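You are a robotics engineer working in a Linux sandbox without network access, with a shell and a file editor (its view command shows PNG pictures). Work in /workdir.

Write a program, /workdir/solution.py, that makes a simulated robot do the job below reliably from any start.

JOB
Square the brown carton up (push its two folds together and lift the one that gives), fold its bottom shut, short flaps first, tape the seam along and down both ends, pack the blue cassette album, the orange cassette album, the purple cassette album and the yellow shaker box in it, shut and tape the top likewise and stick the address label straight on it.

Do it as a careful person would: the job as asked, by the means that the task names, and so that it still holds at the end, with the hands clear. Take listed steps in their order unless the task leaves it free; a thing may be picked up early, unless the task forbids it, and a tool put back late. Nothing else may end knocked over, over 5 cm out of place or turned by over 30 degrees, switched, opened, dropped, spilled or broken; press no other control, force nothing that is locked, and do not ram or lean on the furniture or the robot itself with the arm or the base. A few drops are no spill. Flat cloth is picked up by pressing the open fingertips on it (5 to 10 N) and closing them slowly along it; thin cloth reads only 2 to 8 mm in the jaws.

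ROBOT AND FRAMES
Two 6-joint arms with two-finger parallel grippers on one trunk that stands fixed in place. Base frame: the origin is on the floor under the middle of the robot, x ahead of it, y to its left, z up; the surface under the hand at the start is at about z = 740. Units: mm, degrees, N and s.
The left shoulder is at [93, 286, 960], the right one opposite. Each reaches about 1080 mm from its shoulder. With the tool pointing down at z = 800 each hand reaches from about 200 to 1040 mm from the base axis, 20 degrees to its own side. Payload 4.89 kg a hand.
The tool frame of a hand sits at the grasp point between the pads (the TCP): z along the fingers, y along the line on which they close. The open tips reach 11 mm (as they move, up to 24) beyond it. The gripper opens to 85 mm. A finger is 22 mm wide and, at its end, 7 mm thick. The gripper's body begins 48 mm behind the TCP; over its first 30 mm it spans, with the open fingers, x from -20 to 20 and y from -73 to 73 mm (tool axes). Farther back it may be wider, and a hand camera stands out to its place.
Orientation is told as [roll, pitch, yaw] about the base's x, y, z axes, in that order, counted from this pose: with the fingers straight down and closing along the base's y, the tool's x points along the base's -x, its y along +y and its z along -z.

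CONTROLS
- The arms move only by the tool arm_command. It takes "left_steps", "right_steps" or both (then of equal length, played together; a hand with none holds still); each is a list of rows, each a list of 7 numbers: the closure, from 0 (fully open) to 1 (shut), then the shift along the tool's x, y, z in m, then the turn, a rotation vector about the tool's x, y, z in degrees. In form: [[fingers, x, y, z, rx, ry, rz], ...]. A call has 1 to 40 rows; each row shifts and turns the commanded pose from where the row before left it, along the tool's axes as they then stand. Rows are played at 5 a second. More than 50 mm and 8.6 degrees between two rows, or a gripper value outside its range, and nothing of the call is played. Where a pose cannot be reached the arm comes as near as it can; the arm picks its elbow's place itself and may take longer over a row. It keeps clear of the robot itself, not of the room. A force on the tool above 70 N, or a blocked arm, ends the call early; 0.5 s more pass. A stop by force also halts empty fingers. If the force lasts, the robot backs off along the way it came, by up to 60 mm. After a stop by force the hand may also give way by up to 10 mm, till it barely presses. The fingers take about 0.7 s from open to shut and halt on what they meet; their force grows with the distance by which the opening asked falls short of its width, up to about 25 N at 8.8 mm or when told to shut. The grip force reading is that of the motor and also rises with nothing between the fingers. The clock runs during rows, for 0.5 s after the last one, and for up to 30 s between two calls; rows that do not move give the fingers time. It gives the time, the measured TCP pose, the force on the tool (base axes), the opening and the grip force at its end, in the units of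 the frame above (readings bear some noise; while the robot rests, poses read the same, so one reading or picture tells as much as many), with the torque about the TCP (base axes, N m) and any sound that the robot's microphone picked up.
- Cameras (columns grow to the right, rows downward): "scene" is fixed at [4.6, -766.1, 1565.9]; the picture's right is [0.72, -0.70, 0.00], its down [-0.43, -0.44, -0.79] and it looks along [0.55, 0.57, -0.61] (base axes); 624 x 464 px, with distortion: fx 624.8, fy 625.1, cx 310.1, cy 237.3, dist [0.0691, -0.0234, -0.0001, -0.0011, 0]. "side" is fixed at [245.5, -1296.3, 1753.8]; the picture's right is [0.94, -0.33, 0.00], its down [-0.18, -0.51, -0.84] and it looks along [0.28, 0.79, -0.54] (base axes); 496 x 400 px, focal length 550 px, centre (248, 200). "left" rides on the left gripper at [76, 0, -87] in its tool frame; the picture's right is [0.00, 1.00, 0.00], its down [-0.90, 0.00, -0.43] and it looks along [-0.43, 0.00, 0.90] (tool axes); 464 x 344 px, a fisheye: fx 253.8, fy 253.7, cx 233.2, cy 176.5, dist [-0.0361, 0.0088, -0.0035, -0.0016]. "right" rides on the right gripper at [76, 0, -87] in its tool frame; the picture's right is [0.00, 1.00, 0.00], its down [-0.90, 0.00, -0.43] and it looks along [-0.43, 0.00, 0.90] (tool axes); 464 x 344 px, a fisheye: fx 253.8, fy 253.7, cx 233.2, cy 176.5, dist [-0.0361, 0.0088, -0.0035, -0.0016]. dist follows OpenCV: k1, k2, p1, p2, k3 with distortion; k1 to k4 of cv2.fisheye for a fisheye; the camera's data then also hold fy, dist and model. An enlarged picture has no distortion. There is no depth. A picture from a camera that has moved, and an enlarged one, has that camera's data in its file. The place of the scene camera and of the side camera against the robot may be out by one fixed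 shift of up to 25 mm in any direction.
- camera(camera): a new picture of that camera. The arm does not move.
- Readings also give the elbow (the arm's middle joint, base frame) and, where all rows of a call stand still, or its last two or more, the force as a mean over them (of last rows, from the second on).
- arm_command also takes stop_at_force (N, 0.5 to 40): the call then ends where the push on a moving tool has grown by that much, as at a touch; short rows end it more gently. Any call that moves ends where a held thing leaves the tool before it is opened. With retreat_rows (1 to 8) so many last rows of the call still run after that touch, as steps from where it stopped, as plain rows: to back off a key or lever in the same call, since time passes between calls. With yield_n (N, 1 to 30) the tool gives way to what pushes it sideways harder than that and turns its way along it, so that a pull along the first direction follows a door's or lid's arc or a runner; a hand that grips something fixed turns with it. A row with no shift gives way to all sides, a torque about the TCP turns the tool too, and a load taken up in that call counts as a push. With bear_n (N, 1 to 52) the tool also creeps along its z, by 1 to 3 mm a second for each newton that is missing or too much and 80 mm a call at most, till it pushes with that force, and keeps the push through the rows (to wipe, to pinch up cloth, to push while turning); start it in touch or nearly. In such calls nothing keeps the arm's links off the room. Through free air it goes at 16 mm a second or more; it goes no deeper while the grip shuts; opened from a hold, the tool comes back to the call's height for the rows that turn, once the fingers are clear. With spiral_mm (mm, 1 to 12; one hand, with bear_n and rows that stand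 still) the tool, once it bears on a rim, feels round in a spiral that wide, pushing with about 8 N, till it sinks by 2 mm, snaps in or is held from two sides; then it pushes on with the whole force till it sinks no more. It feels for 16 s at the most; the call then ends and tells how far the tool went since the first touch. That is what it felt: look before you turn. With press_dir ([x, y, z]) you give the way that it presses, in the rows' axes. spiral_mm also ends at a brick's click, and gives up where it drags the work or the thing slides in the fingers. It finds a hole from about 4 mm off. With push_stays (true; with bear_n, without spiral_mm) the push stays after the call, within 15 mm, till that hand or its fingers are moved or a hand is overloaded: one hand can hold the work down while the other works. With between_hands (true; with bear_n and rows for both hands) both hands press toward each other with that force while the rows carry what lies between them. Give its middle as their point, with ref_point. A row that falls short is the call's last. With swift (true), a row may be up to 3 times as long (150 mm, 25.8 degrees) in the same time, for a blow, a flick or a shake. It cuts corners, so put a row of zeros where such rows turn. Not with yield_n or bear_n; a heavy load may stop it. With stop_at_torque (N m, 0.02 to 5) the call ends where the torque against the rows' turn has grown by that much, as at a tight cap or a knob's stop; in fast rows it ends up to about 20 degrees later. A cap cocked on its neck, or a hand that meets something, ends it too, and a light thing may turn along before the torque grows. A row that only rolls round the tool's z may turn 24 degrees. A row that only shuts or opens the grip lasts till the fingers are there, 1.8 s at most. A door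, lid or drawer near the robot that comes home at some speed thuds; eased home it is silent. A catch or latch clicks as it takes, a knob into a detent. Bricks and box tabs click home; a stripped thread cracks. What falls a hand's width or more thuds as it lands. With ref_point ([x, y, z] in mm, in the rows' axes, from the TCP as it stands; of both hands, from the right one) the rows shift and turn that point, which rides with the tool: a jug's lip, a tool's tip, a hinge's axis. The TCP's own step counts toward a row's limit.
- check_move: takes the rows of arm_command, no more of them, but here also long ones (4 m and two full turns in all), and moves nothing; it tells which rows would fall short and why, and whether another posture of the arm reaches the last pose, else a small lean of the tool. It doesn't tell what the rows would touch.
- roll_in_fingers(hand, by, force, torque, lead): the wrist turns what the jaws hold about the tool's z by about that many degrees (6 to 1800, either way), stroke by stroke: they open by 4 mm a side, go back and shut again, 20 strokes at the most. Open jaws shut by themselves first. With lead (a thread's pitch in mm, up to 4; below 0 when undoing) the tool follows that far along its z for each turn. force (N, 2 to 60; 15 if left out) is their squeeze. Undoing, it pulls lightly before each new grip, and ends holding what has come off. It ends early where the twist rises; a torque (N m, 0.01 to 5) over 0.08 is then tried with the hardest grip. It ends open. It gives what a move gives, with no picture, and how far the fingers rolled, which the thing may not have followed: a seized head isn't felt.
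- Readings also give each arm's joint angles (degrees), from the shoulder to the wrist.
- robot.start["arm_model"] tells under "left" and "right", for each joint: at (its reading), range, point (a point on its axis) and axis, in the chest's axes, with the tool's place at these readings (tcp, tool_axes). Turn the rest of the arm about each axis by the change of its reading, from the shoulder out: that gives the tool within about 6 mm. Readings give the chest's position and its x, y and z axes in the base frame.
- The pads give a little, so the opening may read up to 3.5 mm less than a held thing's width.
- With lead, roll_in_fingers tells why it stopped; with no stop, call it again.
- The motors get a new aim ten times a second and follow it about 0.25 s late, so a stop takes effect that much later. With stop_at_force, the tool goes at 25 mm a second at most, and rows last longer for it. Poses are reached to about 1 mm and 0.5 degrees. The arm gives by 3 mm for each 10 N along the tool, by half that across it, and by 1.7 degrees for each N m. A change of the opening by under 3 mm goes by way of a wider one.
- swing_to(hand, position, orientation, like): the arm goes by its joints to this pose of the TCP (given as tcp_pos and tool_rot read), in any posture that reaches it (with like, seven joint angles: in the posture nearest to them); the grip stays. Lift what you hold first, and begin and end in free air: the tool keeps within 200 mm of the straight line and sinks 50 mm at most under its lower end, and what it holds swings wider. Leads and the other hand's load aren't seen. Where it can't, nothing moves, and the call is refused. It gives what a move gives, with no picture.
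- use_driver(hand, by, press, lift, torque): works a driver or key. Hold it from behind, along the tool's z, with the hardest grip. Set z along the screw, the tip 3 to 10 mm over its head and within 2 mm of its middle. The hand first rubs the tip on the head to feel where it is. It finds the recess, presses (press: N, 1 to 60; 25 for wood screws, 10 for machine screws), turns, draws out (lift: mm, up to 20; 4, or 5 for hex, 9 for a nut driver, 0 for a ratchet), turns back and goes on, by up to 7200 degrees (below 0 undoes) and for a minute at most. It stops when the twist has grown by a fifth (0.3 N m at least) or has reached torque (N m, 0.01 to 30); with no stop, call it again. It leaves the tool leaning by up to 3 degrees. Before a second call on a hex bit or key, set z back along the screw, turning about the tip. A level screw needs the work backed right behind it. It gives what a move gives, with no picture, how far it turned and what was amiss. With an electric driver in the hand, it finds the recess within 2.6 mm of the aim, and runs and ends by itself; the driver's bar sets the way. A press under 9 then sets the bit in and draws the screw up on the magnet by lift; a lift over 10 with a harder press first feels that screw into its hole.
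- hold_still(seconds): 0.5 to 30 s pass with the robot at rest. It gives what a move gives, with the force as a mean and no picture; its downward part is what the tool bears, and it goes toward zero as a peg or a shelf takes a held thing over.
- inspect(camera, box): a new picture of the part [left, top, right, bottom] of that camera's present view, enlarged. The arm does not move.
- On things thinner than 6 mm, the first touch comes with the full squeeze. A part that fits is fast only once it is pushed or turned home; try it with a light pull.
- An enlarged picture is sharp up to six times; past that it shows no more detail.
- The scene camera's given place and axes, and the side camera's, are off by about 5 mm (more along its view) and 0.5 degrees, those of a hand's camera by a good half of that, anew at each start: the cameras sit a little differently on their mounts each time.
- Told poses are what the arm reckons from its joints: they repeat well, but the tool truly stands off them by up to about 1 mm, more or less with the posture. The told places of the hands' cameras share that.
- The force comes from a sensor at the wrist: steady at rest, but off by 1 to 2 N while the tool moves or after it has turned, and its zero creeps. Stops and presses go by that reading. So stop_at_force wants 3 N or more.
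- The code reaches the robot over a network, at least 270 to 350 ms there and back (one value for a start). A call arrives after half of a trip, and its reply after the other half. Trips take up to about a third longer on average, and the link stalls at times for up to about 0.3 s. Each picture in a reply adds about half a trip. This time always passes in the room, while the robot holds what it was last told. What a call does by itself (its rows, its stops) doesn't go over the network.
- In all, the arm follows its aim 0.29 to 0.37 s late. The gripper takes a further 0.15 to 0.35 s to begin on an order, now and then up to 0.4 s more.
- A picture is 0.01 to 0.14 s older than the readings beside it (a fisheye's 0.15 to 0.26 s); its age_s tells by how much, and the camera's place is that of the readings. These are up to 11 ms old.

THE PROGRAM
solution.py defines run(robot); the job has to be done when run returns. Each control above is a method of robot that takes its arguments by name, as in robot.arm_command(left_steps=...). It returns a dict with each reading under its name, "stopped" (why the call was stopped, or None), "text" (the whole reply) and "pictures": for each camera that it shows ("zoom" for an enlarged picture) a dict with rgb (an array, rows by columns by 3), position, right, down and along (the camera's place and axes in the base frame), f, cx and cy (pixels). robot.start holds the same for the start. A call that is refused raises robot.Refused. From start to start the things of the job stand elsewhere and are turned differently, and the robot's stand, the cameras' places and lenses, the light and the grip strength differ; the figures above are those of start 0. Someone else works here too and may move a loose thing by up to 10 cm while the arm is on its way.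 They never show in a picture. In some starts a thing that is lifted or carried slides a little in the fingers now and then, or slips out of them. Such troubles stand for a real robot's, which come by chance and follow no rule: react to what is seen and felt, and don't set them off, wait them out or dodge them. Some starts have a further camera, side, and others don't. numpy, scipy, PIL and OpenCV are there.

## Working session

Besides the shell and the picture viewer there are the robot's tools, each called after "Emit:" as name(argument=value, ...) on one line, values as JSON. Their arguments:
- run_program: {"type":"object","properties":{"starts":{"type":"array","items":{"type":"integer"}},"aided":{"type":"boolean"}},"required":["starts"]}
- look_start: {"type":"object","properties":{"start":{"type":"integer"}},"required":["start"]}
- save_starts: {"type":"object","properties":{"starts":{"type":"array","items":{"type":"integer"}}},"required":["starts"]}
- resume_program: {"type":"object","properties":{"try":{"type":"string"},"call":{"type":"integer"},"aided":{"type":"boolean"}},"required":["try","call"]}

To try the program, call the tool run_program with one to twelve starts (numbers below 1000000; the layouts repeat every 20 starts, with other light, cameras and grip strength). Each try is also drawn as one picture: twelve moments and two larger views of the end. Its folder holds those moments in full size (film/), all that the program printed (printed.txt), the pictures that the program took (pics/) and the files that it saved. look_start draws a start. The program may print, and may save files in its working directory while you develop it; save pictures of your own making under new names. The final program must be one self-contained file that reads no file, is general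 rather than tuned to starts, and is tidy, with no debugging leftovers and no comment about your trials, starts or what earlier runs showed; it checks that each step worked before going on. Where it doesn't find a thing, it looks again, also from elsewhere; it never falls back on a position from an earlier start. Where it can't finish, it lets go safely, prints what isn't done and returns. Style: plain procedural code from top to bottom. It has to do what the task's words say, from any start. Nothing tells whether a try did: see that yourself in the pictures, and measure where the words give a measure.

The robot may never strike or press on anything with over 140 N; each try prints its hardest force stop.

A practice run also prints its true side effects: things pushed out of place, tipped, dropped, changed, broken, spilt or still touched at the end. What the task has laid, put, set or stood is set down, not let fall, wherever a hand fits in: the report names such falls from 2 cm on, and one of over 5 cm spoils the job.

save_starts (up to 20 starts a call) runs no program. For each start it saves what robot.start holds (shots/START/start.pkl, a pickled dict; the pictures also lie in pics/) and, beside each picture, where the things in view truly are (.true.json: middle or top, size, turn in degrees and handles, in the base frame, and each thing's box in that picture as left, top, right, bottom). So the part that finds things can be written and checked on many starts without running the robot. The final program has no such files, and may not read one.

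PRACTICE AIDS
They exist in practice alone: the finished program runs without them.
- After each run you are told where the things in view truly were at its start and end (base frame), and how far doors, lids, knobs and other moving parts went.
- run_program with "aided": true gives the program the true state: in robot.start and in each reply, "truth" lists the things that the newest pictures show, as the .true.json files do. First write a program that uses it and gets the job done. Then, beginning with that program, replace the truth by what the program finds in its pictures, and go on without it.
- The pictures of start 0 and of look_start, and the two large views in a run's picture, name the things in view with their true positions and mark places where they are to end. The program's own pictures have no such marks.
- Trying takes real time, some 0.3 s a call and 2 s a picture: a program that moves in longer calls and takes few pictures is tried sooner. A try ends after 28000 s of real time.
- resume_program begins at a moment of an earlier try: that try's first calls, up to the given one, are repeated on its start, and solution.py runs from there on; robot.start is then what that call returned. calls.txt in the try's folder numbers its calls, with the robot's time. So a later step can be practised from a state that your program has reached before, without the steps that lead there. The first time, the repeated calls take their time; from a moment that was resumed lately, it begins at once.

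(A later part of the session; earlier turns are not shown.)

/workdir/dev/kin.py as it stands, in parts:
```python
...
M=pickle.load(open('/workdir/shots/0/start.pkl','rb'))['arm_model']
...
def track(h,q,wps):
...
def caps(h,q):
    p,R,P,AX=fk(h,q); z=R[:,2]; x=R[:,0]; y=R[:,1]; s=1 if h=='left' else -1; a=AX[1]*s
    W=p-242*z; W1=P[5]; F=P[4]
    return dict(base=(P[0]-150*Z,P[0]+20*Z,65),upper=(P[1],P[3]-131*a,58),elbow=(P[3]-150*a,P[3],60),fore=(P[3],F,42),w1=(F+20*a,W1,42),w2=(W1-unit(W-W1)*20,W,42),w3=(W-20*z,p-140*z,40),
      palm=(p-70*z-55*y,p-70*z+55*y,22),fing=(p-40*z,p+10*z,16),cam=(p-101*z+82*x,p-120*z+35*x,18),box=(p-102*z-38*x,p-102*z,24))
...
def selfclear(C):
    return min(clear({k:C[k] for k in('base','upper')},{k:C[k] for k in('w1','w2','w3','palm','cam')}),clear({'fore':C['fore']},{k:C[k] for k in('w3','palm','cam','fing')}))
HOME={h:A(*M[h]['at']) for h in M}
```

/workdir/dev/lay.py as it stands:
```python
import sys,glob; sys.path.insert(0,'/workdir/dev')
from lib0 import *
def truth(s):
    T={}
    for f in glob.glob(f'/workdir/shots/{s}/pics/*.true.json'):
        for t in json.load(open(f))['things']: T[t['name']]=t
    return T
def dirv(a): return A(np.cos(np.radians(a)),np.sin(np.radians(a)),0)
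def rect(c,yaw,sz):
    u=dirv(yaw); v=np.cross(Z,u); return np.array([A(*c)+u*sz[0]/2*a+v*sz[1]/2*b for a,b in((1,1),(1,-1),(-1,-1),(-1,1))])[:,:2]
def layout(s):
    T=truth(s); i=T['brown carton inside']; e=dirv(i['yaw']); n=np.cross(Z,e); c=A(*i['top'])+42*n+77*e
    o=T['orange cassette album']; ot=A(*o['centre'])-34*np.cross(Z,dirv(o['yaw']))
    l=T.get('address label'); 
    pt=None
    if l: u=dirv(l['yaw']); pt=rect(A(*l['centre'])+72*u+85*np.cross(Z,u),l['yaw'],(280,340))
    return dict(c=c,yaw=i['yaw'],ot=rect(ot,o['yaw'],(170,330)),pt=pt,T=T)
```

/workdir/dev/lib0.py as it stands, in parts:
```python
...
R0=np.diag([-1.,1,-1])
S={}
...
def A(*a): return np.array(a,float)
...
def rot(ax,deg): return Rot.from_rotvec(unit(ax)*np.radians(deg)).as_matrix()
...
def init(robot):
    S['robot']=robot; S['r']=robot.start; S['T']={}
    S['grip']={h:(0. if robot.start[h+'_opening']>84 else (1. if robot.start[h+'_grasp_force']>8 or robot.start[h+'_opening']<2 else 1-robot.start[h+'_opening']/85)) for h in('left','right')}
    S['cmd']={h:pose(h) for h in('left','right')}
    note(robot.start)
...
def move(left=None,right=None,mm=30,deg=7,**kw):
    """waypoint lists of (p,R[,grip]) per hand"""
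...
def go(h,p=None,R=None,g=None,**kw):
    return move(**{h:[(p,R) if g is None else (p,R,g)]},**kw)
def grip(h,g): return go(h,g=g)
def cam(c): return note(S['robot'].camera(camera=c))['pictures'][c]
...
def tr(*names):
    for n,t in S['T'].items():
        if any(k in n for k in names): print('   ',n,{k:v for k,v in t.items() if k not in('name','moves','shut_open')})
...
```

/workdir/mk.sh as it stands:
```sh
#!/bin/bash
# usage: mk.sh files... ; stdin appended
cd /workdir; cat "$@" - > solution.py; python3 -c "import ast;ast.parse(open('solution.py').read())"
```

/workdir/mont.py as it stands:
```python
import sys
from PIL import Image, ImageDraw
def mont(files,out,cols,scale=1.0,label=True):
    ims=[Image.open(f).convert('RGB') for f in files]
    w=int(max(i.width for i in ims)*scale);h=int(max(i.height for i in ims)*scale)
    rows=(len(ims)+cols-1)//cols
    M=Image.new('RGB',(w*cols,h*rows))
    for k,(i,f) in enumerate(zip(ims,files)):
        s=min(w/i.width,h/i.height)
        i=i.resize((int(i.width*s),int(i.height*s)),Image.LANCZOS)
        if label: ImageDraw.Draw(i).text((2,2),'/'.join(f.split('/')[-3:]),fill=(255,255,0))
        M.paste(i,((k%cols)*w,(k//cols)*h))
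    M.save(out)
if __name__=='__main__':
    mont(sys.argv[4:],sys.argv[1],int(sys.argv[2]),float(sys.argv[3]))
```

```bash
cd /workdir; ls runs; ls runs/013_start9 runs/013_start9/film; cat runs/013_start9/calls.txt | cut -c1-150 | tail -30; cat solution.py | sed -n '/^def run/,$p'; ls runs/012_start9
```

```text
002_start9
003_start9
004_start9
005_start9
006_start9
007_start9
008_start9
009_start9
010_start9
011_start9
012_start9
013_start9
014_start9
015_start9
runs/013_start9:
calls.txt
film
film.png
pics
printed.txt
solution.py

runs/013_start9/film:
00_74s.png
01_83s.png
02_88s.png
03_95s.png
04_101s.png
05_107s.png
06_135s.png
07_143s.png
08_150s.png
09_159s.png
10_168s.png
11_175s.png
41 104.7 s arm_command
42 106.5 s arm_command
43 107.9 s arm_command
44 109.9 s arm_command
45 112.0 s arm_command
46 113.6 s arm_command
47 113.9 s camera
48 135.0 s hold_still
49 140.1 s arm_command
50 140.4 s camera
51 142.8 s arm_command
52 144.7 s arm_command
53 146.5 s arm_command
54 147.8 s arm_command
55 149.0 s arm_command
56 150.4 s arm_command
57 152.7 s arm_command
58 156.1 s arm_command
59 157.8 s arm_command
60 159.2 s arm_command
61 160.6 s arm_command
62 162.1 s arm_command
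63 165.5 s arm_command
64 167.6 s arm_command
65 169.1 s arm_command
66 170.4 s arm_command
67 171.9 s arm_command
68 173.7 s arm_command
69 174.1 s camera
70 174.5 s camera
def run(robot):
    init(robot)
    T=S['T']; C=A(556,68.5,914)
    sg={'left':-1,'right':1}
    RR={h:rot(Y,22*s-4)@R0 for h,s in sg.items()}
    def lng(h,a,r=45):
        s=sg[h]; a=np.radians(a); d=-X*s*np.sin(a)+Z*np.cos(a); nn=X*s*np.cos(a)+Z*np.sin(a)
        tip=C+X*s*78.8+d*r+nn*1.8; R=RR[h]
        return (tip-R[:,2]*24.5+nn*abs(nn@R[:,0])*10,R,1)
    move(**{h:[(lng(h,0)[0]+Z*50+X*s*15,RR[h],1),(lng(h,0)[0]+X*s*15,RR[h],1)] for h,s in sg.items()}); cam('side'); st('pre')
    for seq in ([0,5],[10],[15],[20],[30],[45],[60],[75,88],[75,60,45,30]):
        move(**{h:[lng(h,a) for a in seq] for h in sg},mm=10); st(seq[-1])
        if seq[-1] in(20,88): cam('side')
        if np.linalg.norm(force('left'))>30: break
    move(**{h:[(cur(h)+Z*60,None)] for h in sg}); cam('side'); st('up'); cam('left')
calls.txt
film
film.png
pics
printed.txt
solution.py
```

View /workdir/start0/pics/000_scene.png

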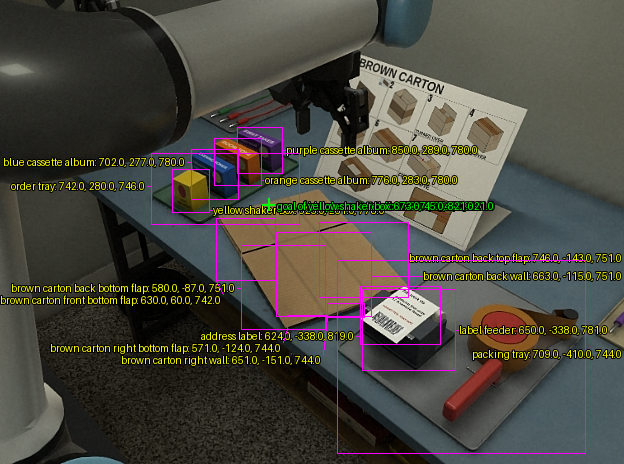

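```bash
cd /workdir; ls pics; for d in runs/00[2-5]*; do echo $d; ls $d/pics; done; python3 -c "
import sys; sys.path.insert(0,'dev')
from lay import *
T=truth(9)
for k,v in T.items(): print(k,{a:b for a,b in v.items() if a not in('name','box')})
"
```

```text
runs/002_start9
000_left.json
000_left.png
000_right.json
000_right.png
000_scene.json
000_scene.png
000_side.json
000_side.png
001_zoom.json
001_zoom.png
002_zoom.json
002_zoom.png
003_zoom.json
003_zoom.png
004_zoom.json
004_zoom.png
005_zoom.json
005_zoom.png
007_right.json
007_right.png
010_right.json
010_right.png
011_zoom.json
011_zoom.png
013_right.json
013_right.png
014_zoom.json
014_zoom.png
runs/003_start9
000_left.json
000_left.png
000_right.json
000_right.png
000_scene.json
000_scene.png
000_side.json
000_side.png
004_right.json
004_right.png
005_zoom.json
005_zoom.png
009_right.json
009_right.png
010_zoom.json
010_zoom.png
015_right.json
015_right.png
016_zoom.json
016_zoom.png
020_right.json
020_right.png
021_zoom.json
021_zoom.png
025_right.json
025_right.png
026_zoom.json
026_zoom.png
runs/004_start9
000_left.json
000_left.png
000_right.json
000_right.png
000_scene.json
000_scene.png
000_side.json
000_side.png
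009_scene.json
009_scene.png
010_left.json
010_left.png
011_right.json
011_right.png
014_side.json
014_side.png
030_side.json
030_side.png
031_scene.json
031_scene.png
runs/005_start9
000_left.json
000_left.png
000_right.json
000_right.png
000_scene.json
000_scene.png
000_side.json
000_side.png
004_right.json
004_right.png
005_zoom.json
005_zoom.png
006_zoom.json
006_zoom.png
009_zoom.json
009_zoom.png
010_zoom.json
010_zoom.png
012_zoom.json
012_zoom.png
015_zoom.json
015_zoom.png
027_side.json
027_side.png
045_side.json
045_side.png
brown carton {'centre': [561.0, 154.0, 742.0], 'size': [230.0, 96.0, 4.0], 'yaw': -88.0, 'tilt': 0, 'foot_top_z': [740.0, 743.0]}
blue cassette album {'centre': [673.0, 403.0, 780.0], 'size': [112.0, 38.0, 72.0], 'yaw': -78.0, 'tilt': 0, 'foot_top_z': [744.0, 816.0]}
brown carton inside {'top': [519.0, 152.0, 821.0], 'size': [218.0, 143.0], 'yaw': -88.0}
orange cassette album {'centre': [745.0, 420.0, 780.0], 'size': [112.0, 38.0, 72.0], 'yaw': -76.0, 'tilt': 0, 'foot_top_z': [744.0, 816.0]}
purple cassette album {'centre': [817.0, 438.0, 780.0], 'size': [112.0, 38.0, 72.0], 'yaw': -74.0, 'tilt': 0, 'foot_top_z': [744.0, 816.0]}
yellow shaker box {'centre': [600.0, 375.0, 778.0], 'size': [52.0, 52.0, 68.0], 'yaw': -72.0, 'tilt': 0, 'foot_top_z': [744.0, 812.0]}
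address label {'centre': [469.0, -247.0, 819.0], 'size': [76.0, 114.0, 0.0], 'yaw': -95.0, 'tilt': 0, 'foot_top_z': [818.0, 820.0]}
brown carton back wall {'centre': [568.0, -1.0, 751.0], 'moves': 'turns', 'axis': [-1.0, -0.04, 0.0], 'pivot': [573.0, -116.0, 749.0], 'now': 178.0, 'shut_open': [90.0, 0.0]}
brown carton right wall {'centre': [569.0, -39.0, 744.0], 'moves': 'turns', 'axis': [-1.0, -0.04, 0.0], 'pivot': [566.0, 39.0, 743.0], 'now': 2.0, 'shut_open': [90.0, 0.0]}
brown carton back bottom flap {'centre': [480.0, -5.0, 751.0], 'handles': [[451.0, -44.0, 751.0]], 'moves': 'turns', 'axis': [0.04, -1.0, 0.0], 'pivot': [520.0, -3.0, 751.0], 'now': 0.0, 'shut_open': [90.0, 0.0]}
brown carton right bottom flap {'centre': [486.0, -42.0, 744.0], 'handles': [[454.0, -19.0, 744.0]], 'moves': 'turns', 'axis': [-0.04, 1.0, -0.03], 'pivot': [525.0, -41.0, 744.0], 'now': -0.0, 'shut_open': [90.0, 0.0]}
brown carton back top flap {'centre': [655.0, 3.0, 751.0], 'handles': [[686.0, 4.0, 751.0]], 'moves': 'turns', 'axis': [-0.04, 1.0, 0.0], 'pivot': [616.0, 1.0, 751.0], 'now': 0.0, 'shut_open': [90.0, 0.0]}
brown carton right top flap {'centre': [653.0, -35.0, 744.0], 'handles': [[684.0, -34.0, 744.0]], 'moves': 'turns', 'axis': [0.04, -1.0, 0.03], 'pivot': [614.0, -37.0, 744.0], 'now': -0.0, 'shut_open': [90.0, 0.0]}
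order tray {'centre': [712.0, 412.0, 746.0], 'size': [170.0, 330.0, 12.0], 'yaw': -76.0, 'tilt': 0, 'foot_top_z': [740.0, 752.0]}
label feeder {'centre': [495.0, -249.0, 781.0], 'size': [120.0, 118.0, 75.0], 'yaw': -95.0, 'tilt': 0, 'foot_top_z': [744.0, 819.0]}
red patch plug {'centre': [788.0, 579.0, 751.0], 'size': [14.0, 14.0, 72.0], 'yaw': -90.0, 'tilt': 90, 'foot_top_z': [744.0, 758.0]}
```

```bash
cd /workdir; python3 mont.py /tmp/m.png 4 0.8 runs/002_start9/pics/011_zoom.png runs/002_start9/pics/014_zoom.png runs/003_start9/pics/*zoom.png runs/002_start9/pics/001_zoom.png
```

```text
(no output)
```

View /tmp/m.png

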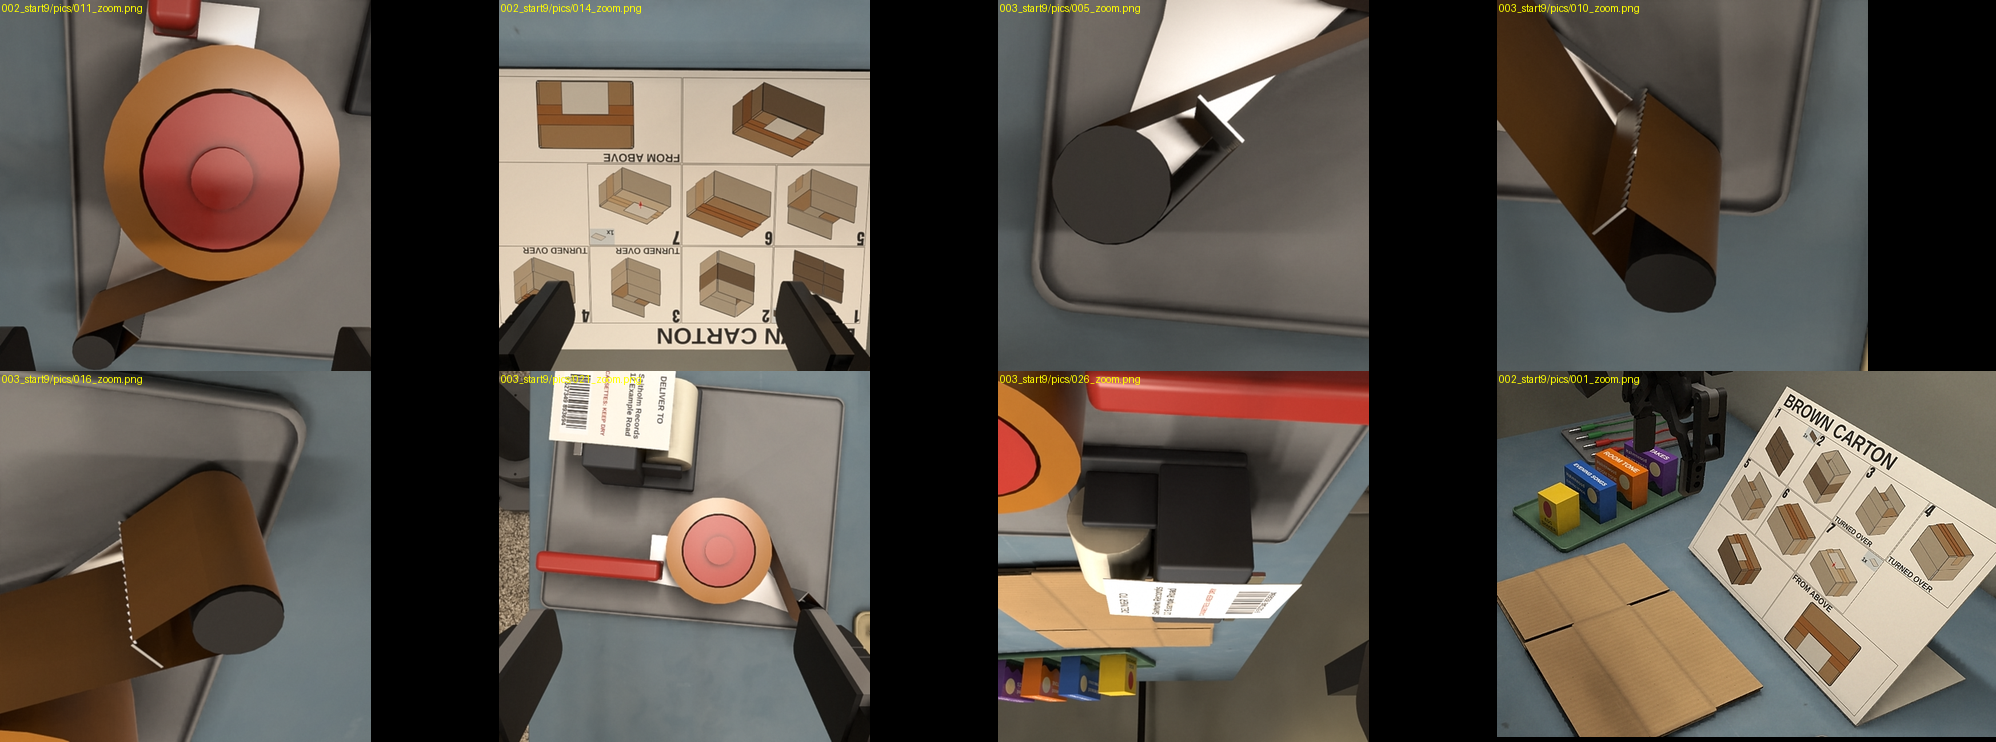

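```bash
cd /workdir; cat > dev/gunlib.py <<'E'
ROLLER=A(235.4,-35.6,0)
def dirv(a): return A(np.cos(np.radians(a)),np.sin(np.radians(a)),0)
def gunR(t,th):
    c,s=np.cos(np.radians(th)),np.sin(np.radians(th))
    return np.column_stack([-(c*t+s*Z),-s*t+c*Z,np.cross(Z,t)])
def grasp_in_gun(tau,u=50,w=2):
    # tool pose in gun frame
    return A(u,0,w),rot(Y,-tau)@R0
def gunpose(roller,t,th,G):
    Rg=gunR(t,th); return (roller+Rg@(G[0]-ROLLER),Rg@G[1])
def tq(h): return np.round(S['r'][h+'_torque'],2).tolist()
def gs(tag):
    r=S['r']; print(tag,'STOP' if r['stopped'] else '',np.round(r['right_tcp_pos']).astype(int),'F',A(*r['right_force']),'T',tq('right'),'o',r['right_opening'],'LF',A(*r['left_force']),r.get('sound',''))
E
./mk.sh dev/lib0.py dev/gunlib.py <<'E'
def run(robot):
    init(robot)
    T=S['T']
    go('right',A(480,-400,1000),R0); cam('right'); tr('gun')
    g=[t for n,t in T.items() if 'gun' in n][0]
    H=A(*g['handles'][0]); Rg=rot(Z,g['yaw']); G=grasp_in_gun(0)
    p=H+Rg@G[0]; R=Rg@G[1]
    move(right=[(p+Z*80,R,.35),(p,R,.35)]); gs('at')
    grip('right',1); gs('shut')
    go('right',p+Z*30,mm=10); gs('30'); 
    go('right',p+Z*200,mm=20); gs('200'); cam('right'); tr('gun'); cam('side')
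    t=Y; P=A(564,-60,753+13)
    q=gunpose(P+Z*100,t,70,G)
    move(right=[(A(520,-300,1100),None),q],mm=25,deg=5); gs('work'); cam('right'); cam('side'); tr('gun'); print(S['r']['right_joint angles'])
E
```

```text
(no output)
```

Emit:
run_program(starts=[9], aided=true)

```text
start 9: the program ran to its end; ended at 24 s after 11 calls; force stops 0; side effects: to gun is still touched; picture: runs/016_start9/film.png
truly, at the start (base frame, mm): brown carton middle [561.0, 154.0, 742.0], turned -88.0 degrees; blue cassette album middle [673.0, 403.0, 780.0], turned -78.0 degrees; brown carton inside top [519.0, 152.0, 821.0], turned -88.0 degrees; orange cassette album middle [745.0, 420.0, 780.0], turned -76.0 degrees; purple cassette album middle [817.0, 438.0, 780.0], turned -74.0 degrees; yellow shaker box middle [600.0, 375.0, 778.0], turned -72.0 degrees; address label middle [469.0, -247.0, 819.0], turned -95.0 degrees; brown carton back wall middle [568.0, -1.0, 751.0], turned to 178.0 degrees (shut 90.0, open 0.0); brown carton right wall middle [569.0, -39.0, 744.0], turned to 2.0 degrees (shut 90.0, open 0.0); brown carton back bottom flap middle [480.0, -5.0, 751.0], turned to 0.0 degrees (shut 90.0, open 0.0); brown carton right bottom flap middle [486.0, -42.0, 744.0], turned to -0.0 degrees (shut 90.0, open 0.0); brown carton back top flap middle [655.0, 3.0, 751.0], turned to 0.0 degrees (shut 90.0, open 0.0); brown carton right top flap middle [653.0, -35.0, 744.0], turned to -0.0 degrees (shut 90.0, open 0.0); order tray middle [712.0, 412.0, 746.0], turned -76.0 degrees; label feeder middle [495.0, -249.0, 781.0], turned -95.0 degrees; red patch plug middle [788.0, 579.0, 751.0], turned -90.0 degrees
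truly, at the end (base frame, mm): brown carton middle [561.0, 154.0, 742.0], turned -88.0 degrees; blue cassette album middle [673.0, 403.0, 780.0], turned -78.0 degrees; brown carton inside top [519.0, 152.0, 821.0], turned -88.0 degrees; orange cassette album middle [745.0, 420.0, 780.0], turned -76.0 degrees; purple cassette album middle [817.0, 438.0, 780.0], turned -74.0 degrees; yellow shaker box middle [600.0, 375.0, 778.0], turned -72.0 degrees; address label middle [469.0, -247.0, 819.0], turned -95.0 degrees; red tape gun middle [589.0, -63.0, 1013.0], turned -25.0 degrees; brown carton back wall middle [568.0, -1.0, 751.0], turned to 178.0 degrees (shut 90.0, open 0.0); brown carton right wall middle [569.0, -39.0, 744.0], turned to 2.0 degrees (shut 90.0, open 0.0); brown carton back bottom flap middle [480.0, -5.0, 751.0], turned to 0.0 degrees (shut 90.0, open 0.0); brown carton back top flap middle [655.0, 3.0, 751.0], turned to 0.0 degrees (shut 90.0, open 0.0); brown carton right bottom flap middle [486.0, -42.0, 744.0], turned to -0.0 degrees (shut 90.0, open 0.0); brown carton right top flap middle [653.0, -35.0, 744.0], turned to -0.0 degrees (shut 90.0, open 0.0); label feeder middle [495.0, -249.0, 781.0], turned -95.0 degrees; brown carton front bottom flap middle [474.0, 150.0, 742.0], turned to 0.0 degrees (shut 90.0, open 0.0)
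truly, parts that move: brown carton back wall turns from 90 (shut) to 0 (open) degrees: 178 at the start, 178 to 178 on the way, 178 at the end; brown carton right wall turns from 90 (shut) to 0 (open) degrees: 2 at the start, 2 to 2 on the way, 2 at the end; brown carton back bottom flap turns from 90 (shut) to 0 (open) degrees: 0 at the start, 0 to 0 on the way, 0 at the end; brown carton right bottom flap turns from 90 (shut) to 0 (open) degrees: -0 at the start, -0 to -0 on the way, -0 at the end; brown carton back top flap turns from 90 (shut) to 0 (open) degrees: 0 at the start, 0 to 0 on the way, 0 at the end; brown carton right top flap turns from 90 (shut) to 0 (open) degrees: -0 at the start, -0 to -0 on the way, -0 at the end; brown carton front bottom flap turns from 90 (shut) to 0 (open) degrees: 0 at the start, 0 to 0 on the way, 0 at the end
    red tape gun {'centre': [535.0, -391.0, 773.0], 'size': [307.0, 125.0, 58.0], 'yaw': -5.0, 'tilt': 0, 'foot_top_z': [744.0, 802.0], 'handles': [[440.0, -400.0, 773.0]]}
at  [ 490 -404  776] F [-0.1 -0.1  0.9] T [0.02, -0.02, 0.02] o 55.3 LF [-0.2 -0.6 -0.5] 
  !! left_mean force: [0.21, -0.46, -0.11] / right_mean force: [-0.19, -0.17, 1.0]
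shut  [ 490 -404  775] F [ 0.  -0.3  1.3] T [0.07, 0.08, 0.05] o 22.0 LF [ 0.3 -0.5  0. ] 
30  [ 489 -405  805] F [-0.4  0.  -3.3] T [-0.08, 0.1, 0.01] o 22.0 LF [-0.7 -0.8  0. ] 
200  [ 489 -405  975] F [-0.1 -0.1 -4. ] T [-0.04, 0.27, 0.01] o 22.0 LF [-0.6 -0.4 -0.6] 
    red tape gun {'centre': [539.0, -391.0, 948.0], 'size': [307.0, 125.0, 58.0], 'yaw': -5.0, 'tilt': 36, 'foot_top_z': [834.0, 1062.0], 'handles': [[462.0, -402.0, 1003.0]]}
work  [ 562  -30 1052] F [-0.9  1.7 -1.5] T [0.19, 0.52, -0.16] o 22.0 LF [ 0.1 -1.  -0.1] 
    red tape gun {'centre': [589.0, -63.0, 1013.0], 'size': [307.0, 125.0, 58.0], 'yaw': -25.0, 'tilt': 123, 'foot_top_z': [858.0, 1167.0], 'handles': [[535.0, -21.0, 1078.0]]}
[39.7, 37.8, 0.0, 113.4, 241.4, 129.7, 160.2]
```

View /workdir/runs/016_start9/film.png

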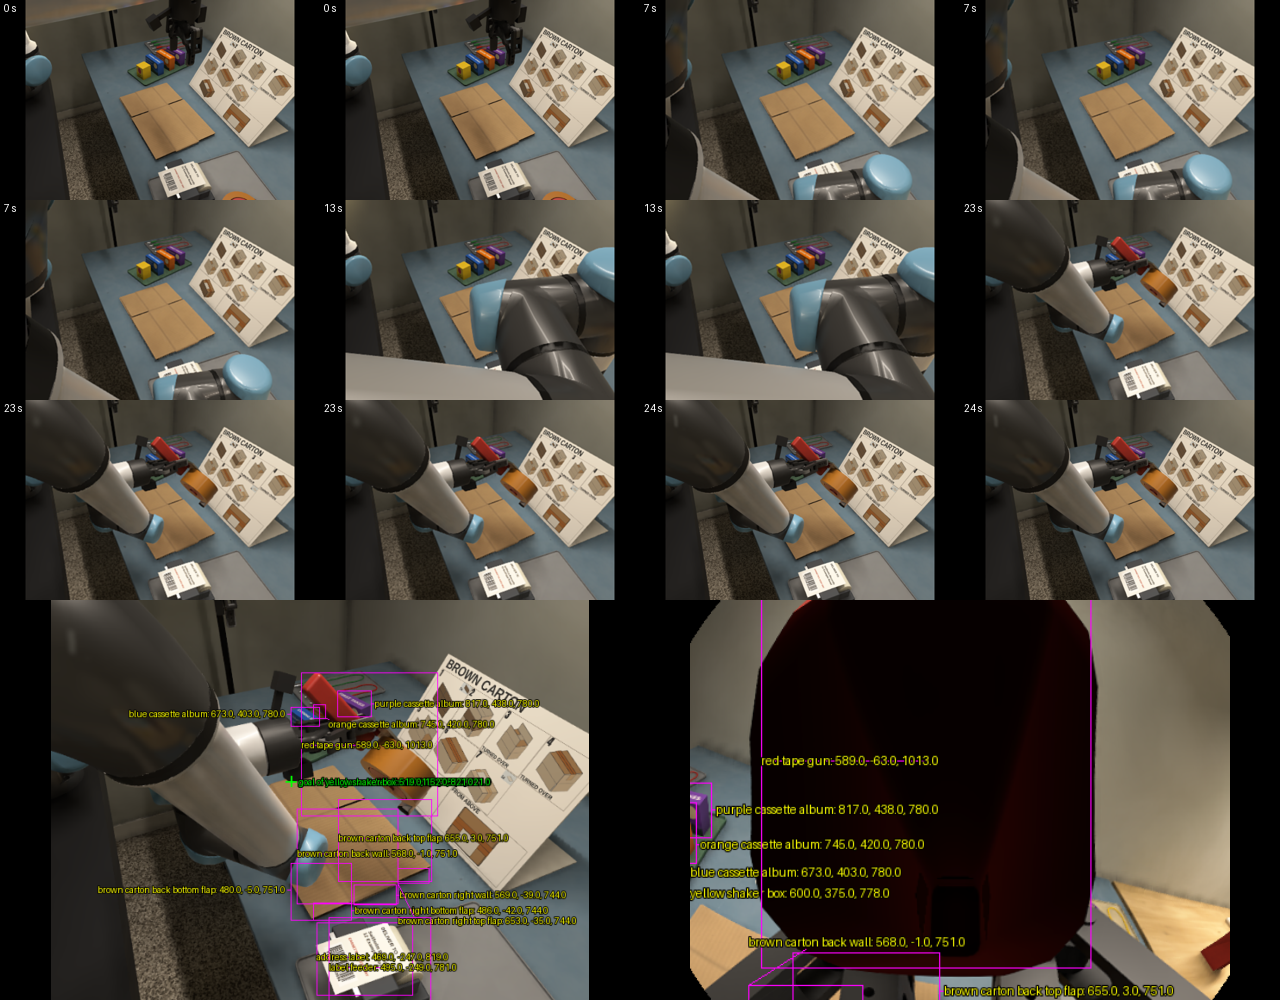

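```bash
cd /workdir
for t in 007 011 012 013; do echo "== $t"; sed -n '/^def run/,$p' runs/${t}_start9/solution.py; done; cat runs/012_start9/printed.txt | cut -c1-220
```

```text
== 007
def run(robot):
    init(robot)
    T=S['T']; c=A(*T['brown carton']['centre']); ya=np.radians(T['brown carton']['yaw']); c[2]=740
    e=A(np.cos(ya),np.sin(ya),0); n=np.cross(Z,e)
    RL=frame(-Z,x=-e); RR=frame(-Z,x=e)
    pl=c-e*(117+11+8-20)+Z*20.5; pr=c+e*(273+11+8+20)+Z*20.5
    move(left=(c+e*70+Z*150,RL,.3),right=(pr+Z*250+e*80,RR,.3))
    go('left',c+e*70+Z*36); go('left',c+e*70+Z*29); state()
    go('left',S['cmd']['left'][0]+e*20); state(); tr('inside'); go('left',S['cmd']['left'][0]+Z*30)
    move(left=[(pl+Z*40,RL),(pl,RL)],right=[(pr+Z*100,RR),(pr,RR)]); state()
    cam('side')
    go('left',pl+e*8)
    def pr_(a):
        print(a,pose('right')[0],force('left'),force('right'),T['brown carton back wall']['now'],T['brown carton back wall']['pivot'],T['brown carton']['centre'])
    go('right',pose('right')[0]-e*30,stop_at_force=4); state(); tr('carton inside')
    for i in range(6):
        go('right',S['cmd']['right'][0]-e*1.5); pr_('push')
    p0=S['cmd']['right'][0]
    for a in [4,7,10,15,20,30,40,50,60,55,50,40]:
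        r=np.radians(a)
        go('right',p0+e*155*(np.cos(r)-1)+Z*155*(np.sin(r)-.035)); pr_(a)
        if a in(10,40): cam('side')
        if np.linalg.norm(force('right'))>35: break
    cam('side');
== 011
def run(robot):
    init(robot); S['grip']={'left':.3,'right':.3}
    T=S['T']; ya=np.radians(-88)
    e=A(np.cos(ya),np.sin(ya),0); n=np.cross(Z,e)
    cam('side')
    def pr_(a):
        print(a,pose('left')[0][1:],pose('right')[0][1:],force('left')[1:],force('right')[1:],T['brown carton left wall']['now'],T['brown carton back wall']['pivot'][1:],T['brown carton']['centre'][1:])
    p0,RR=S['cmd']['right']; l0,RL=S['cmd']['left']
    cl=l0-Z*16+e*11; cr=p0-Z*12-e*11
    def wp(a,d):
        w=np.interp(a,[0,45,90,140,170],[0,45,55,78,92]); b=np.radians(a-w); r=np.radians(w)
        sh=e*30*min(a,45)/45
        QL=rot(n,-np.clip((w-55),0,30)); QR=rot(n,np.clip((a-w-52),0,30))
        return ((cr+QR@(p0-cr)-e*d/2+sh+e*154*(np.cos(r)-1)+Z*154*(np.sin(r)-.035)+e*3.6*np.sin(r),QR@RR),(cl+QL@(l0-cl)+e*d/2+sh-e*3.6*np.sin(r)+e*230*(1-np.cos(b))+Z*230*np.sin(b),QL@RL))
    def at(*ad):
        W=[wp(*x) for x in ad]; move(right=[w[0] for w in W],left=[w[1] for w in W],mm=10); pr_(ad[-1])
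    at((2,20)); at((4,20),(7,18),(10,15),(15,12),(20,9),(30,7),(40,5),(45,5))
    for a in range(55,136,10): at((a-5,3),(a,3))
    cam('side')
    for i in range(3): note(robot.hold_still(seconds=10)); pr_('10s')
    for a in range(125,64,-10): at((a+5,3),(a,3))
    cam('side')
    move(right=(S['cmd']['right'][0]+e*40,None),left=(S['cmd']['left'][0]-e*40,None),mm=5); pr_('rel')
    note(robot.hold_still(seconds=10)); pr_('10s')
    cam('side');
== 012
def run(robot):
    init(robot); S['grip']={'left':.3,'right':.3}
    T=S['T']; ya=np.radians(-88)
    e=A(np.cos(ya),np.sin(ya),0); n=np.cross(Z,e)
    c=A(564,106,742); a=np.radians(74); d=e*np.cos(a)+Z*np.sin(a); tt=np.radians(40)
    move(left=(cur('left')*A(1,1,0)+Z*980,None),right=(cur('right')*A(1,1,0)+Z*980,None))
    R1=frame(n*np.sin(tt)-d*np.cos(tt),x=-n)
    P={h:c+e*115*s+d*72-n*115 for h,s in(('left',-1),('right',1))}
    move(**{h:[(P[h]-R1[:,2]*190,R1,.5),(P[h],R1)] for h in P}); cam('side'); st('at')
    move(**{h:[(P[h],R1,1)] for h in P}); st('shut')
    def W(C,Q,tw):
        # C: centre, Q: rotation of lying frame, tw: opening angle
        a=np.radians(tw); d=-Y*np.cos(a)+Z*np.sin(a)
        R=frame(X*np.sin(tt)-d*np.cos(tt),x=-X)
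        return {h:[(C+Q@(-Y*115*s-5*d-X*115),Q@R)] for h,s in(('left',-1),('right',1))}
    move(**W(A(560,70,860),np.eye(3),90),mm=15,deg=4); st('sq')
    for k in (30,60,90): move(**W(A(560,70,910),rot(Y,k),90),mm=20,deg=5); st(k)
    cam('side')
    for k in (120,140,155,140,120,100,90): move(**W(A(560,70,910),rot(Y,90),k),mm=20,deg=5); st(k); print(S['r']['left_torque'],S['r']['right_torque'])
    move(**W(A(560,70,868),rot(Y,90),90),mm=10); st('down')
    move(**{h:[(None,None,.6)] for h in P}); st('open')
    move(**{h:[(cur(h)+Z*80,None)] for h in P}); cam('side'); st('up'); tr('inside')
    note(robot.hold_still(seconds=20)); st('20s')
== 013
def run(robot):
    init(robot); S['grip']={'left':.6,'right':.6}
    T=S['T']; C=A(558,66.5,910)
    sg={'left':1,'right':-1}
    RR={h:frame(rot(X,-15*s)@-Z,x=Y*s) for h,s in sg.items()}
    def short(h,a,r=50):
        s=sg[h]; a=np.radians(a); d=-Y*s*np.sin(a)+Z*np.cos(a); nn=Y*s*np.cos(a)+Z*np.sin(a)
        tip=C+Y*s*116.8+d*r+nn*1.8; R=RR[h]
        return (tip-R[:,2]*24.5+nn*abs(nn@R[:,0])*10,R,1)
    move(**{h:[(short(h,0)[0]+Z*120+Y*s*15,RR[h],1),(short(h,0)[0]+Y*s*15,RR[h],1)] for h,s in sg.items()}); cam('side'); st('pre')
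    for seq in ([0,15,30],[45,60],[75,90],[80],[70],[60],[50,40,30],[45,60,75,90,105,120],[105,90],[75],[60],[45]):
        move(**{h:[short(h,a) for a in seq] for h in sg},mm=10); st(seq[-1])
    for seq in ([60,75,90,105,120,135],[120,105,90],[75],[60],[45]):
        move(**{h:[short(h,a) for a in seq] for h in sg},mm=10); st(seq[-1])
    move(**{h:[(cur(h)+Z*100,None)] for h in sg}); cam('side'); st('up'); cam('left')
at  l[446 197 810] F[-1.4  0.5 -0.2] o42 r[455 -33 811] F[-2.5  1.2  2.8] o42 bb=0 bw=110 fb=0 lb=0 lt=0 lw=70 rb=-0 rt=0 rw=70
shut  l[446 199 812] F[-1.6  2.9  3.6] o4 r[454 -33 812] F[-2.3 -0.9  6.6] o4 bb=0 bw=107 fb=2 lb=2 lt=0 lw=73 rb=0 rt=0 rw=73
sq  l[445 186 854] F[-1.2  2.5 -0.7] o4 r[445 -46 854] F[-1.8 -3.   1.4] o4 bb=0 bw=90 fb=1 lb=1 lt=0 lw=90 rb=1 rt=0 rw=90
30  l[458 186 962] F[-1.   2.4 -0.9] o4 r[458 -46 962] F[-1.2 -4.2  0.2] o4 bb=0 bw=90 fb=1 lb=1 lt=0 lw=90 rb=1 rt=0 rw=90
60  l[ 497  186 1007] F[-0.9  3.  -1.1] o4 r[ 498  -46 1007] F[ 0.3 -4.5 -0.7] o4 bb=0 bw=90 fb=1 lb=1 lt=0 lw=90 rb=1 rt=0 rw=90
90  l[ 554  185 1025] F[ 0.6  2.4 -1.1] o4 r[ 555  -46 1025] F[ 1.  -4.6 -1.9] o4 bb=0 bw=90 fb=1 lb=2 lt=0 lw=90 rb=0 rt=0 rw=90
120  l[ 555  183 1024] F[-0.6  2.3  0.1] o4 r[ 556  -48 1025] F[ 2.1 -5.8 -2.4] o4 bb=0 bw=60 fb=1 ft=0 lb=2 lt=0 lw=120 rb=-0 rt=0 rw=120
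[0.4, 0.15, -0.22] [-0.21, 0.12, -0.16]
140  l[ 554  180 1024] F[-5.8 -1.5  0.7] o5 r[ 558  -49 1025] F[ 6.8 -1.2 -2.2] o5 bb=-0 bw=45 fb=1 lb=2 lt=0 lw=135 rb=1 rt=0 rw=135
[0.47, 0.1, -0.93] [-0.26, 0.08, -0.63]
155  l[ 553  177 1023] F[-11.1 -10.7  -1.7] o14 r[ 560  -47 1026] F[12.7  6.2 -0.6] o12 bb=-0 bw=45 fb=-5 lb=2 lt=0 lw=135 rb=10 rt=0 rw=135
[0.68, 0.03, -1.37] [0.17, 0.2, -1.5]
140  l[ 555  181 1024] F[-4.9 -1.7 -0.1] o5 r[ 558  -49 1024] F[ 5.7 -3.1 -2.7] o5 bb=-1 bw=45 fb=-2 lb=3 lt=0 lw=135 rb=2 rt=0 rw=135
[0.39, 0.13, -0.66] [-0.14, 0.08, -0.58]
120  l[ 555  183 1025] F[-0.2  2.2 -0.1] o4 r[ 556  -49 1025] F[ 1.6 -6.1 -2.6] o4 bb=-1 bw=61 fb=-2 ft=0 lb=2 lt=0 lw=119 rb=0 rt=0 rw=119
[0.43, 0.25, -0.25] [-0.25, 0.06, -0.13]
100  l[ 555  184 1025] F[ 0.6  3.1 -0.2] o4 r[ 555  -47 1025] F[ 1.5 -6.  -2.2] o4 bb=-1 bw=81 fb=-2 ft=0 lb=2 lt=0 lw=99 rb=1 rt=0 rw=99
[0.42, 0.22, -0.11] [-0.25, 0.16, -0.07]
90  l[ 554  185 1024] F[ 0.7  2.6 -1.1] o4 r[ 555  -46 1025] F[ 1.5 -5.5 -2.2] o4 bb=-1 bw=90 fb=-2 ft=0 lb=2 lt=0 lw=90 rb=0 rt=0 rw=90
[0.36, 0.38, -0.06] [-0.18, 0.1, -0.03]
down  l[554 184 992] F[ 0.3 -1.9 25. ] o4 r[555 -48 986] F[ 1.8 -9.4  6.3] o4 bb=-1 bw=91 fb=-2 ft=2 lb=0 lt=0 lw=89 rb=2 rt=0 rw=89
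open  l[555 185 992] F[ 0.3 -0.5 -0.4] o34 r[555 -48 986] F[ 1.6 -2.1 -1.2] o34 bb=-1 bw=90 fb=-2 ft=1 lb=0 lt=0 lw=90 rb=1 rt=0 rw=90
up  l[ 554  185 1063] F[ 1.  -1.  -0.4] o34 r[ 555  -45 1063] F[ 1.6 -1.9 -1.8] o34 bb=-1 bw=90 fb=-2 ft=1 lb=0 lt=0 lw=90 rb=1 rt=0 rw=90
    brown carton inside {'top': [584.0, 14.0, 950.0], 'size': [218.0, 143.0], 'yaw': -89.0}
20s  l[ 554  185 1063] F[ 0.8 -1.2 -0.6] o34 r[ 555  -45 1063] F[ 1.8 -1.7 -1.9] o34 bb=-1 bw=90 fb=-2 ft=1 lb=0 lt=0 lw=90 rb=1 rt=0 rw=90
```

```bash
cd /workdir; cat > dev/gunlib.py <<'E'
ROLLER=A(235.4,-35.6,0)
def dirv(a): return A(np.cos(np.radians(a)),np.sin(np.radians(a)),0)
def gunR(t,th):
    c,s=np.cos(np.radians(th)),np.sin(np.radians(th))
    return np.column_stack([-(c*t+s*Z),-s*t+c*Z,np.cross(Z,t)])
def grasp_in_gun(tau,u=50,w=2):
    return A(u,0,w),rot(Y,-tau)@rot(Z,180)@R0
def gunpose(roller,t,th,G):
    Rg=gunR(t,th); return (roller+Rg@(G[0]-ROLLER),Rg@G[1])
def tq(h): return np.round(S['r'][h+'_torque'],2).tolist()
def gs(tag):
    r=S['r']; print(tag,'STOP' if r['stopped'] else '',np.round(r['right_tcp_pos']).astype(int),'F',A(*r['right_force']),'T',tq('right'),'o',r['right_opening'],'LF',A(*r['left_force']),r.get('sound',''))
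E
cat > /tmp/k.py <<'E'
import sys; sys.path.insert(0,'/workdir/dev')
from kin import *
from lay import truth
exec(open('/workdir/dev/gunlib.py').read())
print(M['right']['range'])
for s in range(20):
    T=truth(s); l=T.get('address label')
    if not l: print(s,'none'); continue
    Rg=rot(Z,l['yaw']+90); H=A(*l['centre'])+Rg@rot(Z,5)@A(-29,-153,0); H[2]=773
    out=[]
    for tau in (35,45):
        G=grasp_in_gun(tau,40); p=H+Rg@G[0]; R=Rg@G[1]
        o=track('right',HOME['right'],[(A(550,-350,1050),rot(Z,100)@R0),(p+Z*200,R),(p,R)])
        q,ok=o[-1]; C=caps('right',q); out.append((ok,q.round(),selfclear(C),min(c[i][2]-c[2] for k,c in C.items() if k in('w1','fore') for i in(0,1)).round()))
    print(s,H.round(),T.get('red tape gun',{}).get('handles'),out[0][2],out[1])
E
python3 /tmp/k.py
```

```text
[[-170.0, 170.0], [-95.0, 112.0], [0.0, 0.0], [2.0, 164.0], [-66.0, 273.0], [-170.0, 170.0], [-175.0, 175.0]]
0 [ 608. -493.  773.] None (70, 'fore', 'w3') (False, array([ -28.,   43.,    0.,  132.,  216.,   70., -201.]), (57, 'fore', 'w3'), np.float64(838.0))
1 [ 396. -540.  773.] None (15, 'upper', 'w2') (False, array([ -64.,   54.,    0.,  164.,  244.,   52., -232.]), (-5, 'base', 'w1'), np.float64(860.0))
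2 [ 551. -407.  773.] None (65, 'fore', 'w3') (False, array([ -21.,   43.,    0.,  141.,  227.,   73., -197.]), (52, 'fore', 'w3'), np.float64(837.0))
3 [ 603. -384.  773.] None (70, 'fore', 'w3') (False, array([ -14.,   44.,    0.,  133.,  220.,   79., -191.]), (57, 'fore', 'w3'), np.float64(835.0))
4 [ 539. -426.  773.] None (64, 'fore', 'w3') (False, array([ -23.,   44.,    0.,  143.,  230.,   75., -195.]), (51, 'fore', 'w3'), np.float64(836.0))
5 [ 539. -397.  773.] None (64, 'fore', 'w3') (False, array([ -19.,   44.,    0.,  143.,  230.,   76., -195.]), (51, 'fore', 'w3'), np.float64(836.0))
6 [ 562. -479.  773.] None (67, 'fore', 'w3') (False, array([ -31.,   42.,    0.,  139.,  222.,   68., -204.]), (53, 'fore', 'w3'), np.float64(840.0))
7 [ 624. -326.  773.] None (72, 'fore', 'w3') (False, array([  -6.,   44.,    0.,  128.,  217.,   85., -185.]), (61, 'fore', 'w3'), np.float64(834.0))
8 [ 391. -328.  773.] None (20, 'upper', 'w2') (False, array([ -13.,   62.,    0.,  162.,  268.,   81., -189.]), (-22, 'upper', 'w3'), np.float64(835.0))
9 [ 440. -400.  773.] None (52, 'upper', 'w2') (False, array([ -25.,   53.,    0.,  158.,  254.,   76., -194.]), (22, 'upper', 'w3'), np.float64(836.0))
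10 [ 560. -324.  773.] None (68, 'fore', 'w3') (False, array([  -6.,   44.,    0.,  137.,  226.,   86., -184.]), (56, 'fore', 'w3'), np.float64(834.0))
11 [ 465. -376.  773.] None (57, 'fore', 'w3') (False, array([ -21.,   49.,    0.,  154.,  245.,   74., -197.]), (42, 'fore', 'w3'), np.float64(836.0))
12 [ 486. -482.  773.] None (59, 'fore', 'w3') (False, array([ -38.,   45.,    0.,  151.,  235.,   66., -207.]), (45, 'fore', 'w3'), np.float64(841.0))
13 [ 408. -373.  773.] None (24, 'upper', 'w2') (False, array([ -23.,   61.,    0.,  162.,  266.,   76., -194.]), (-16, 'upper', 'w3'), np.float64(836.0))
14 [ 598. -499.  773.] None (69, 'fore', 'w3') (False, array([ -30.,   43.,    0.,  133.,  217.,   69., -202.]), (56, 'fore', 'w3'), np.float64(839.0))
15 [ 487. -414.  773.] None (59, 'fore', 'w3') (False, array([ -25.,   47.,    0.,  151.,  240.,   74., -197.]), (44, 'fore', 'w3'), np.float64(836.0))
16 [ 495. -374.  773.] None (60, 'fore', 'w3') (False, array([ -18.,   46.,    0.,  149.,  238.,   76., -195.]), (46, 'fore', 'w3'), np.float64(836.0))
17 [ 458. -343.  773.] None (57, 'fore', 'w3') (False, array([ -13.,   49.,    0.,  153.,  246.,   81., -189.]), (44, 'fore', 'w3'), np.float64(834.0))
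18 [ 593. -430.  773.] None (69, 'fore', 'w3') (False, array([ -22.,   43.,    0.,  135.,  220.,   74., -197.]), (55, 'fore', 'w3'), np.float64(837.0))
19 [ 399. -338.  773.] None (24, 'upper', 'w2') (False, array([ -15.,   61.,    0.,  161.,  266.,   79., -191.]), (-17, 'upper', 'w3'), np.float64(835.0))
```

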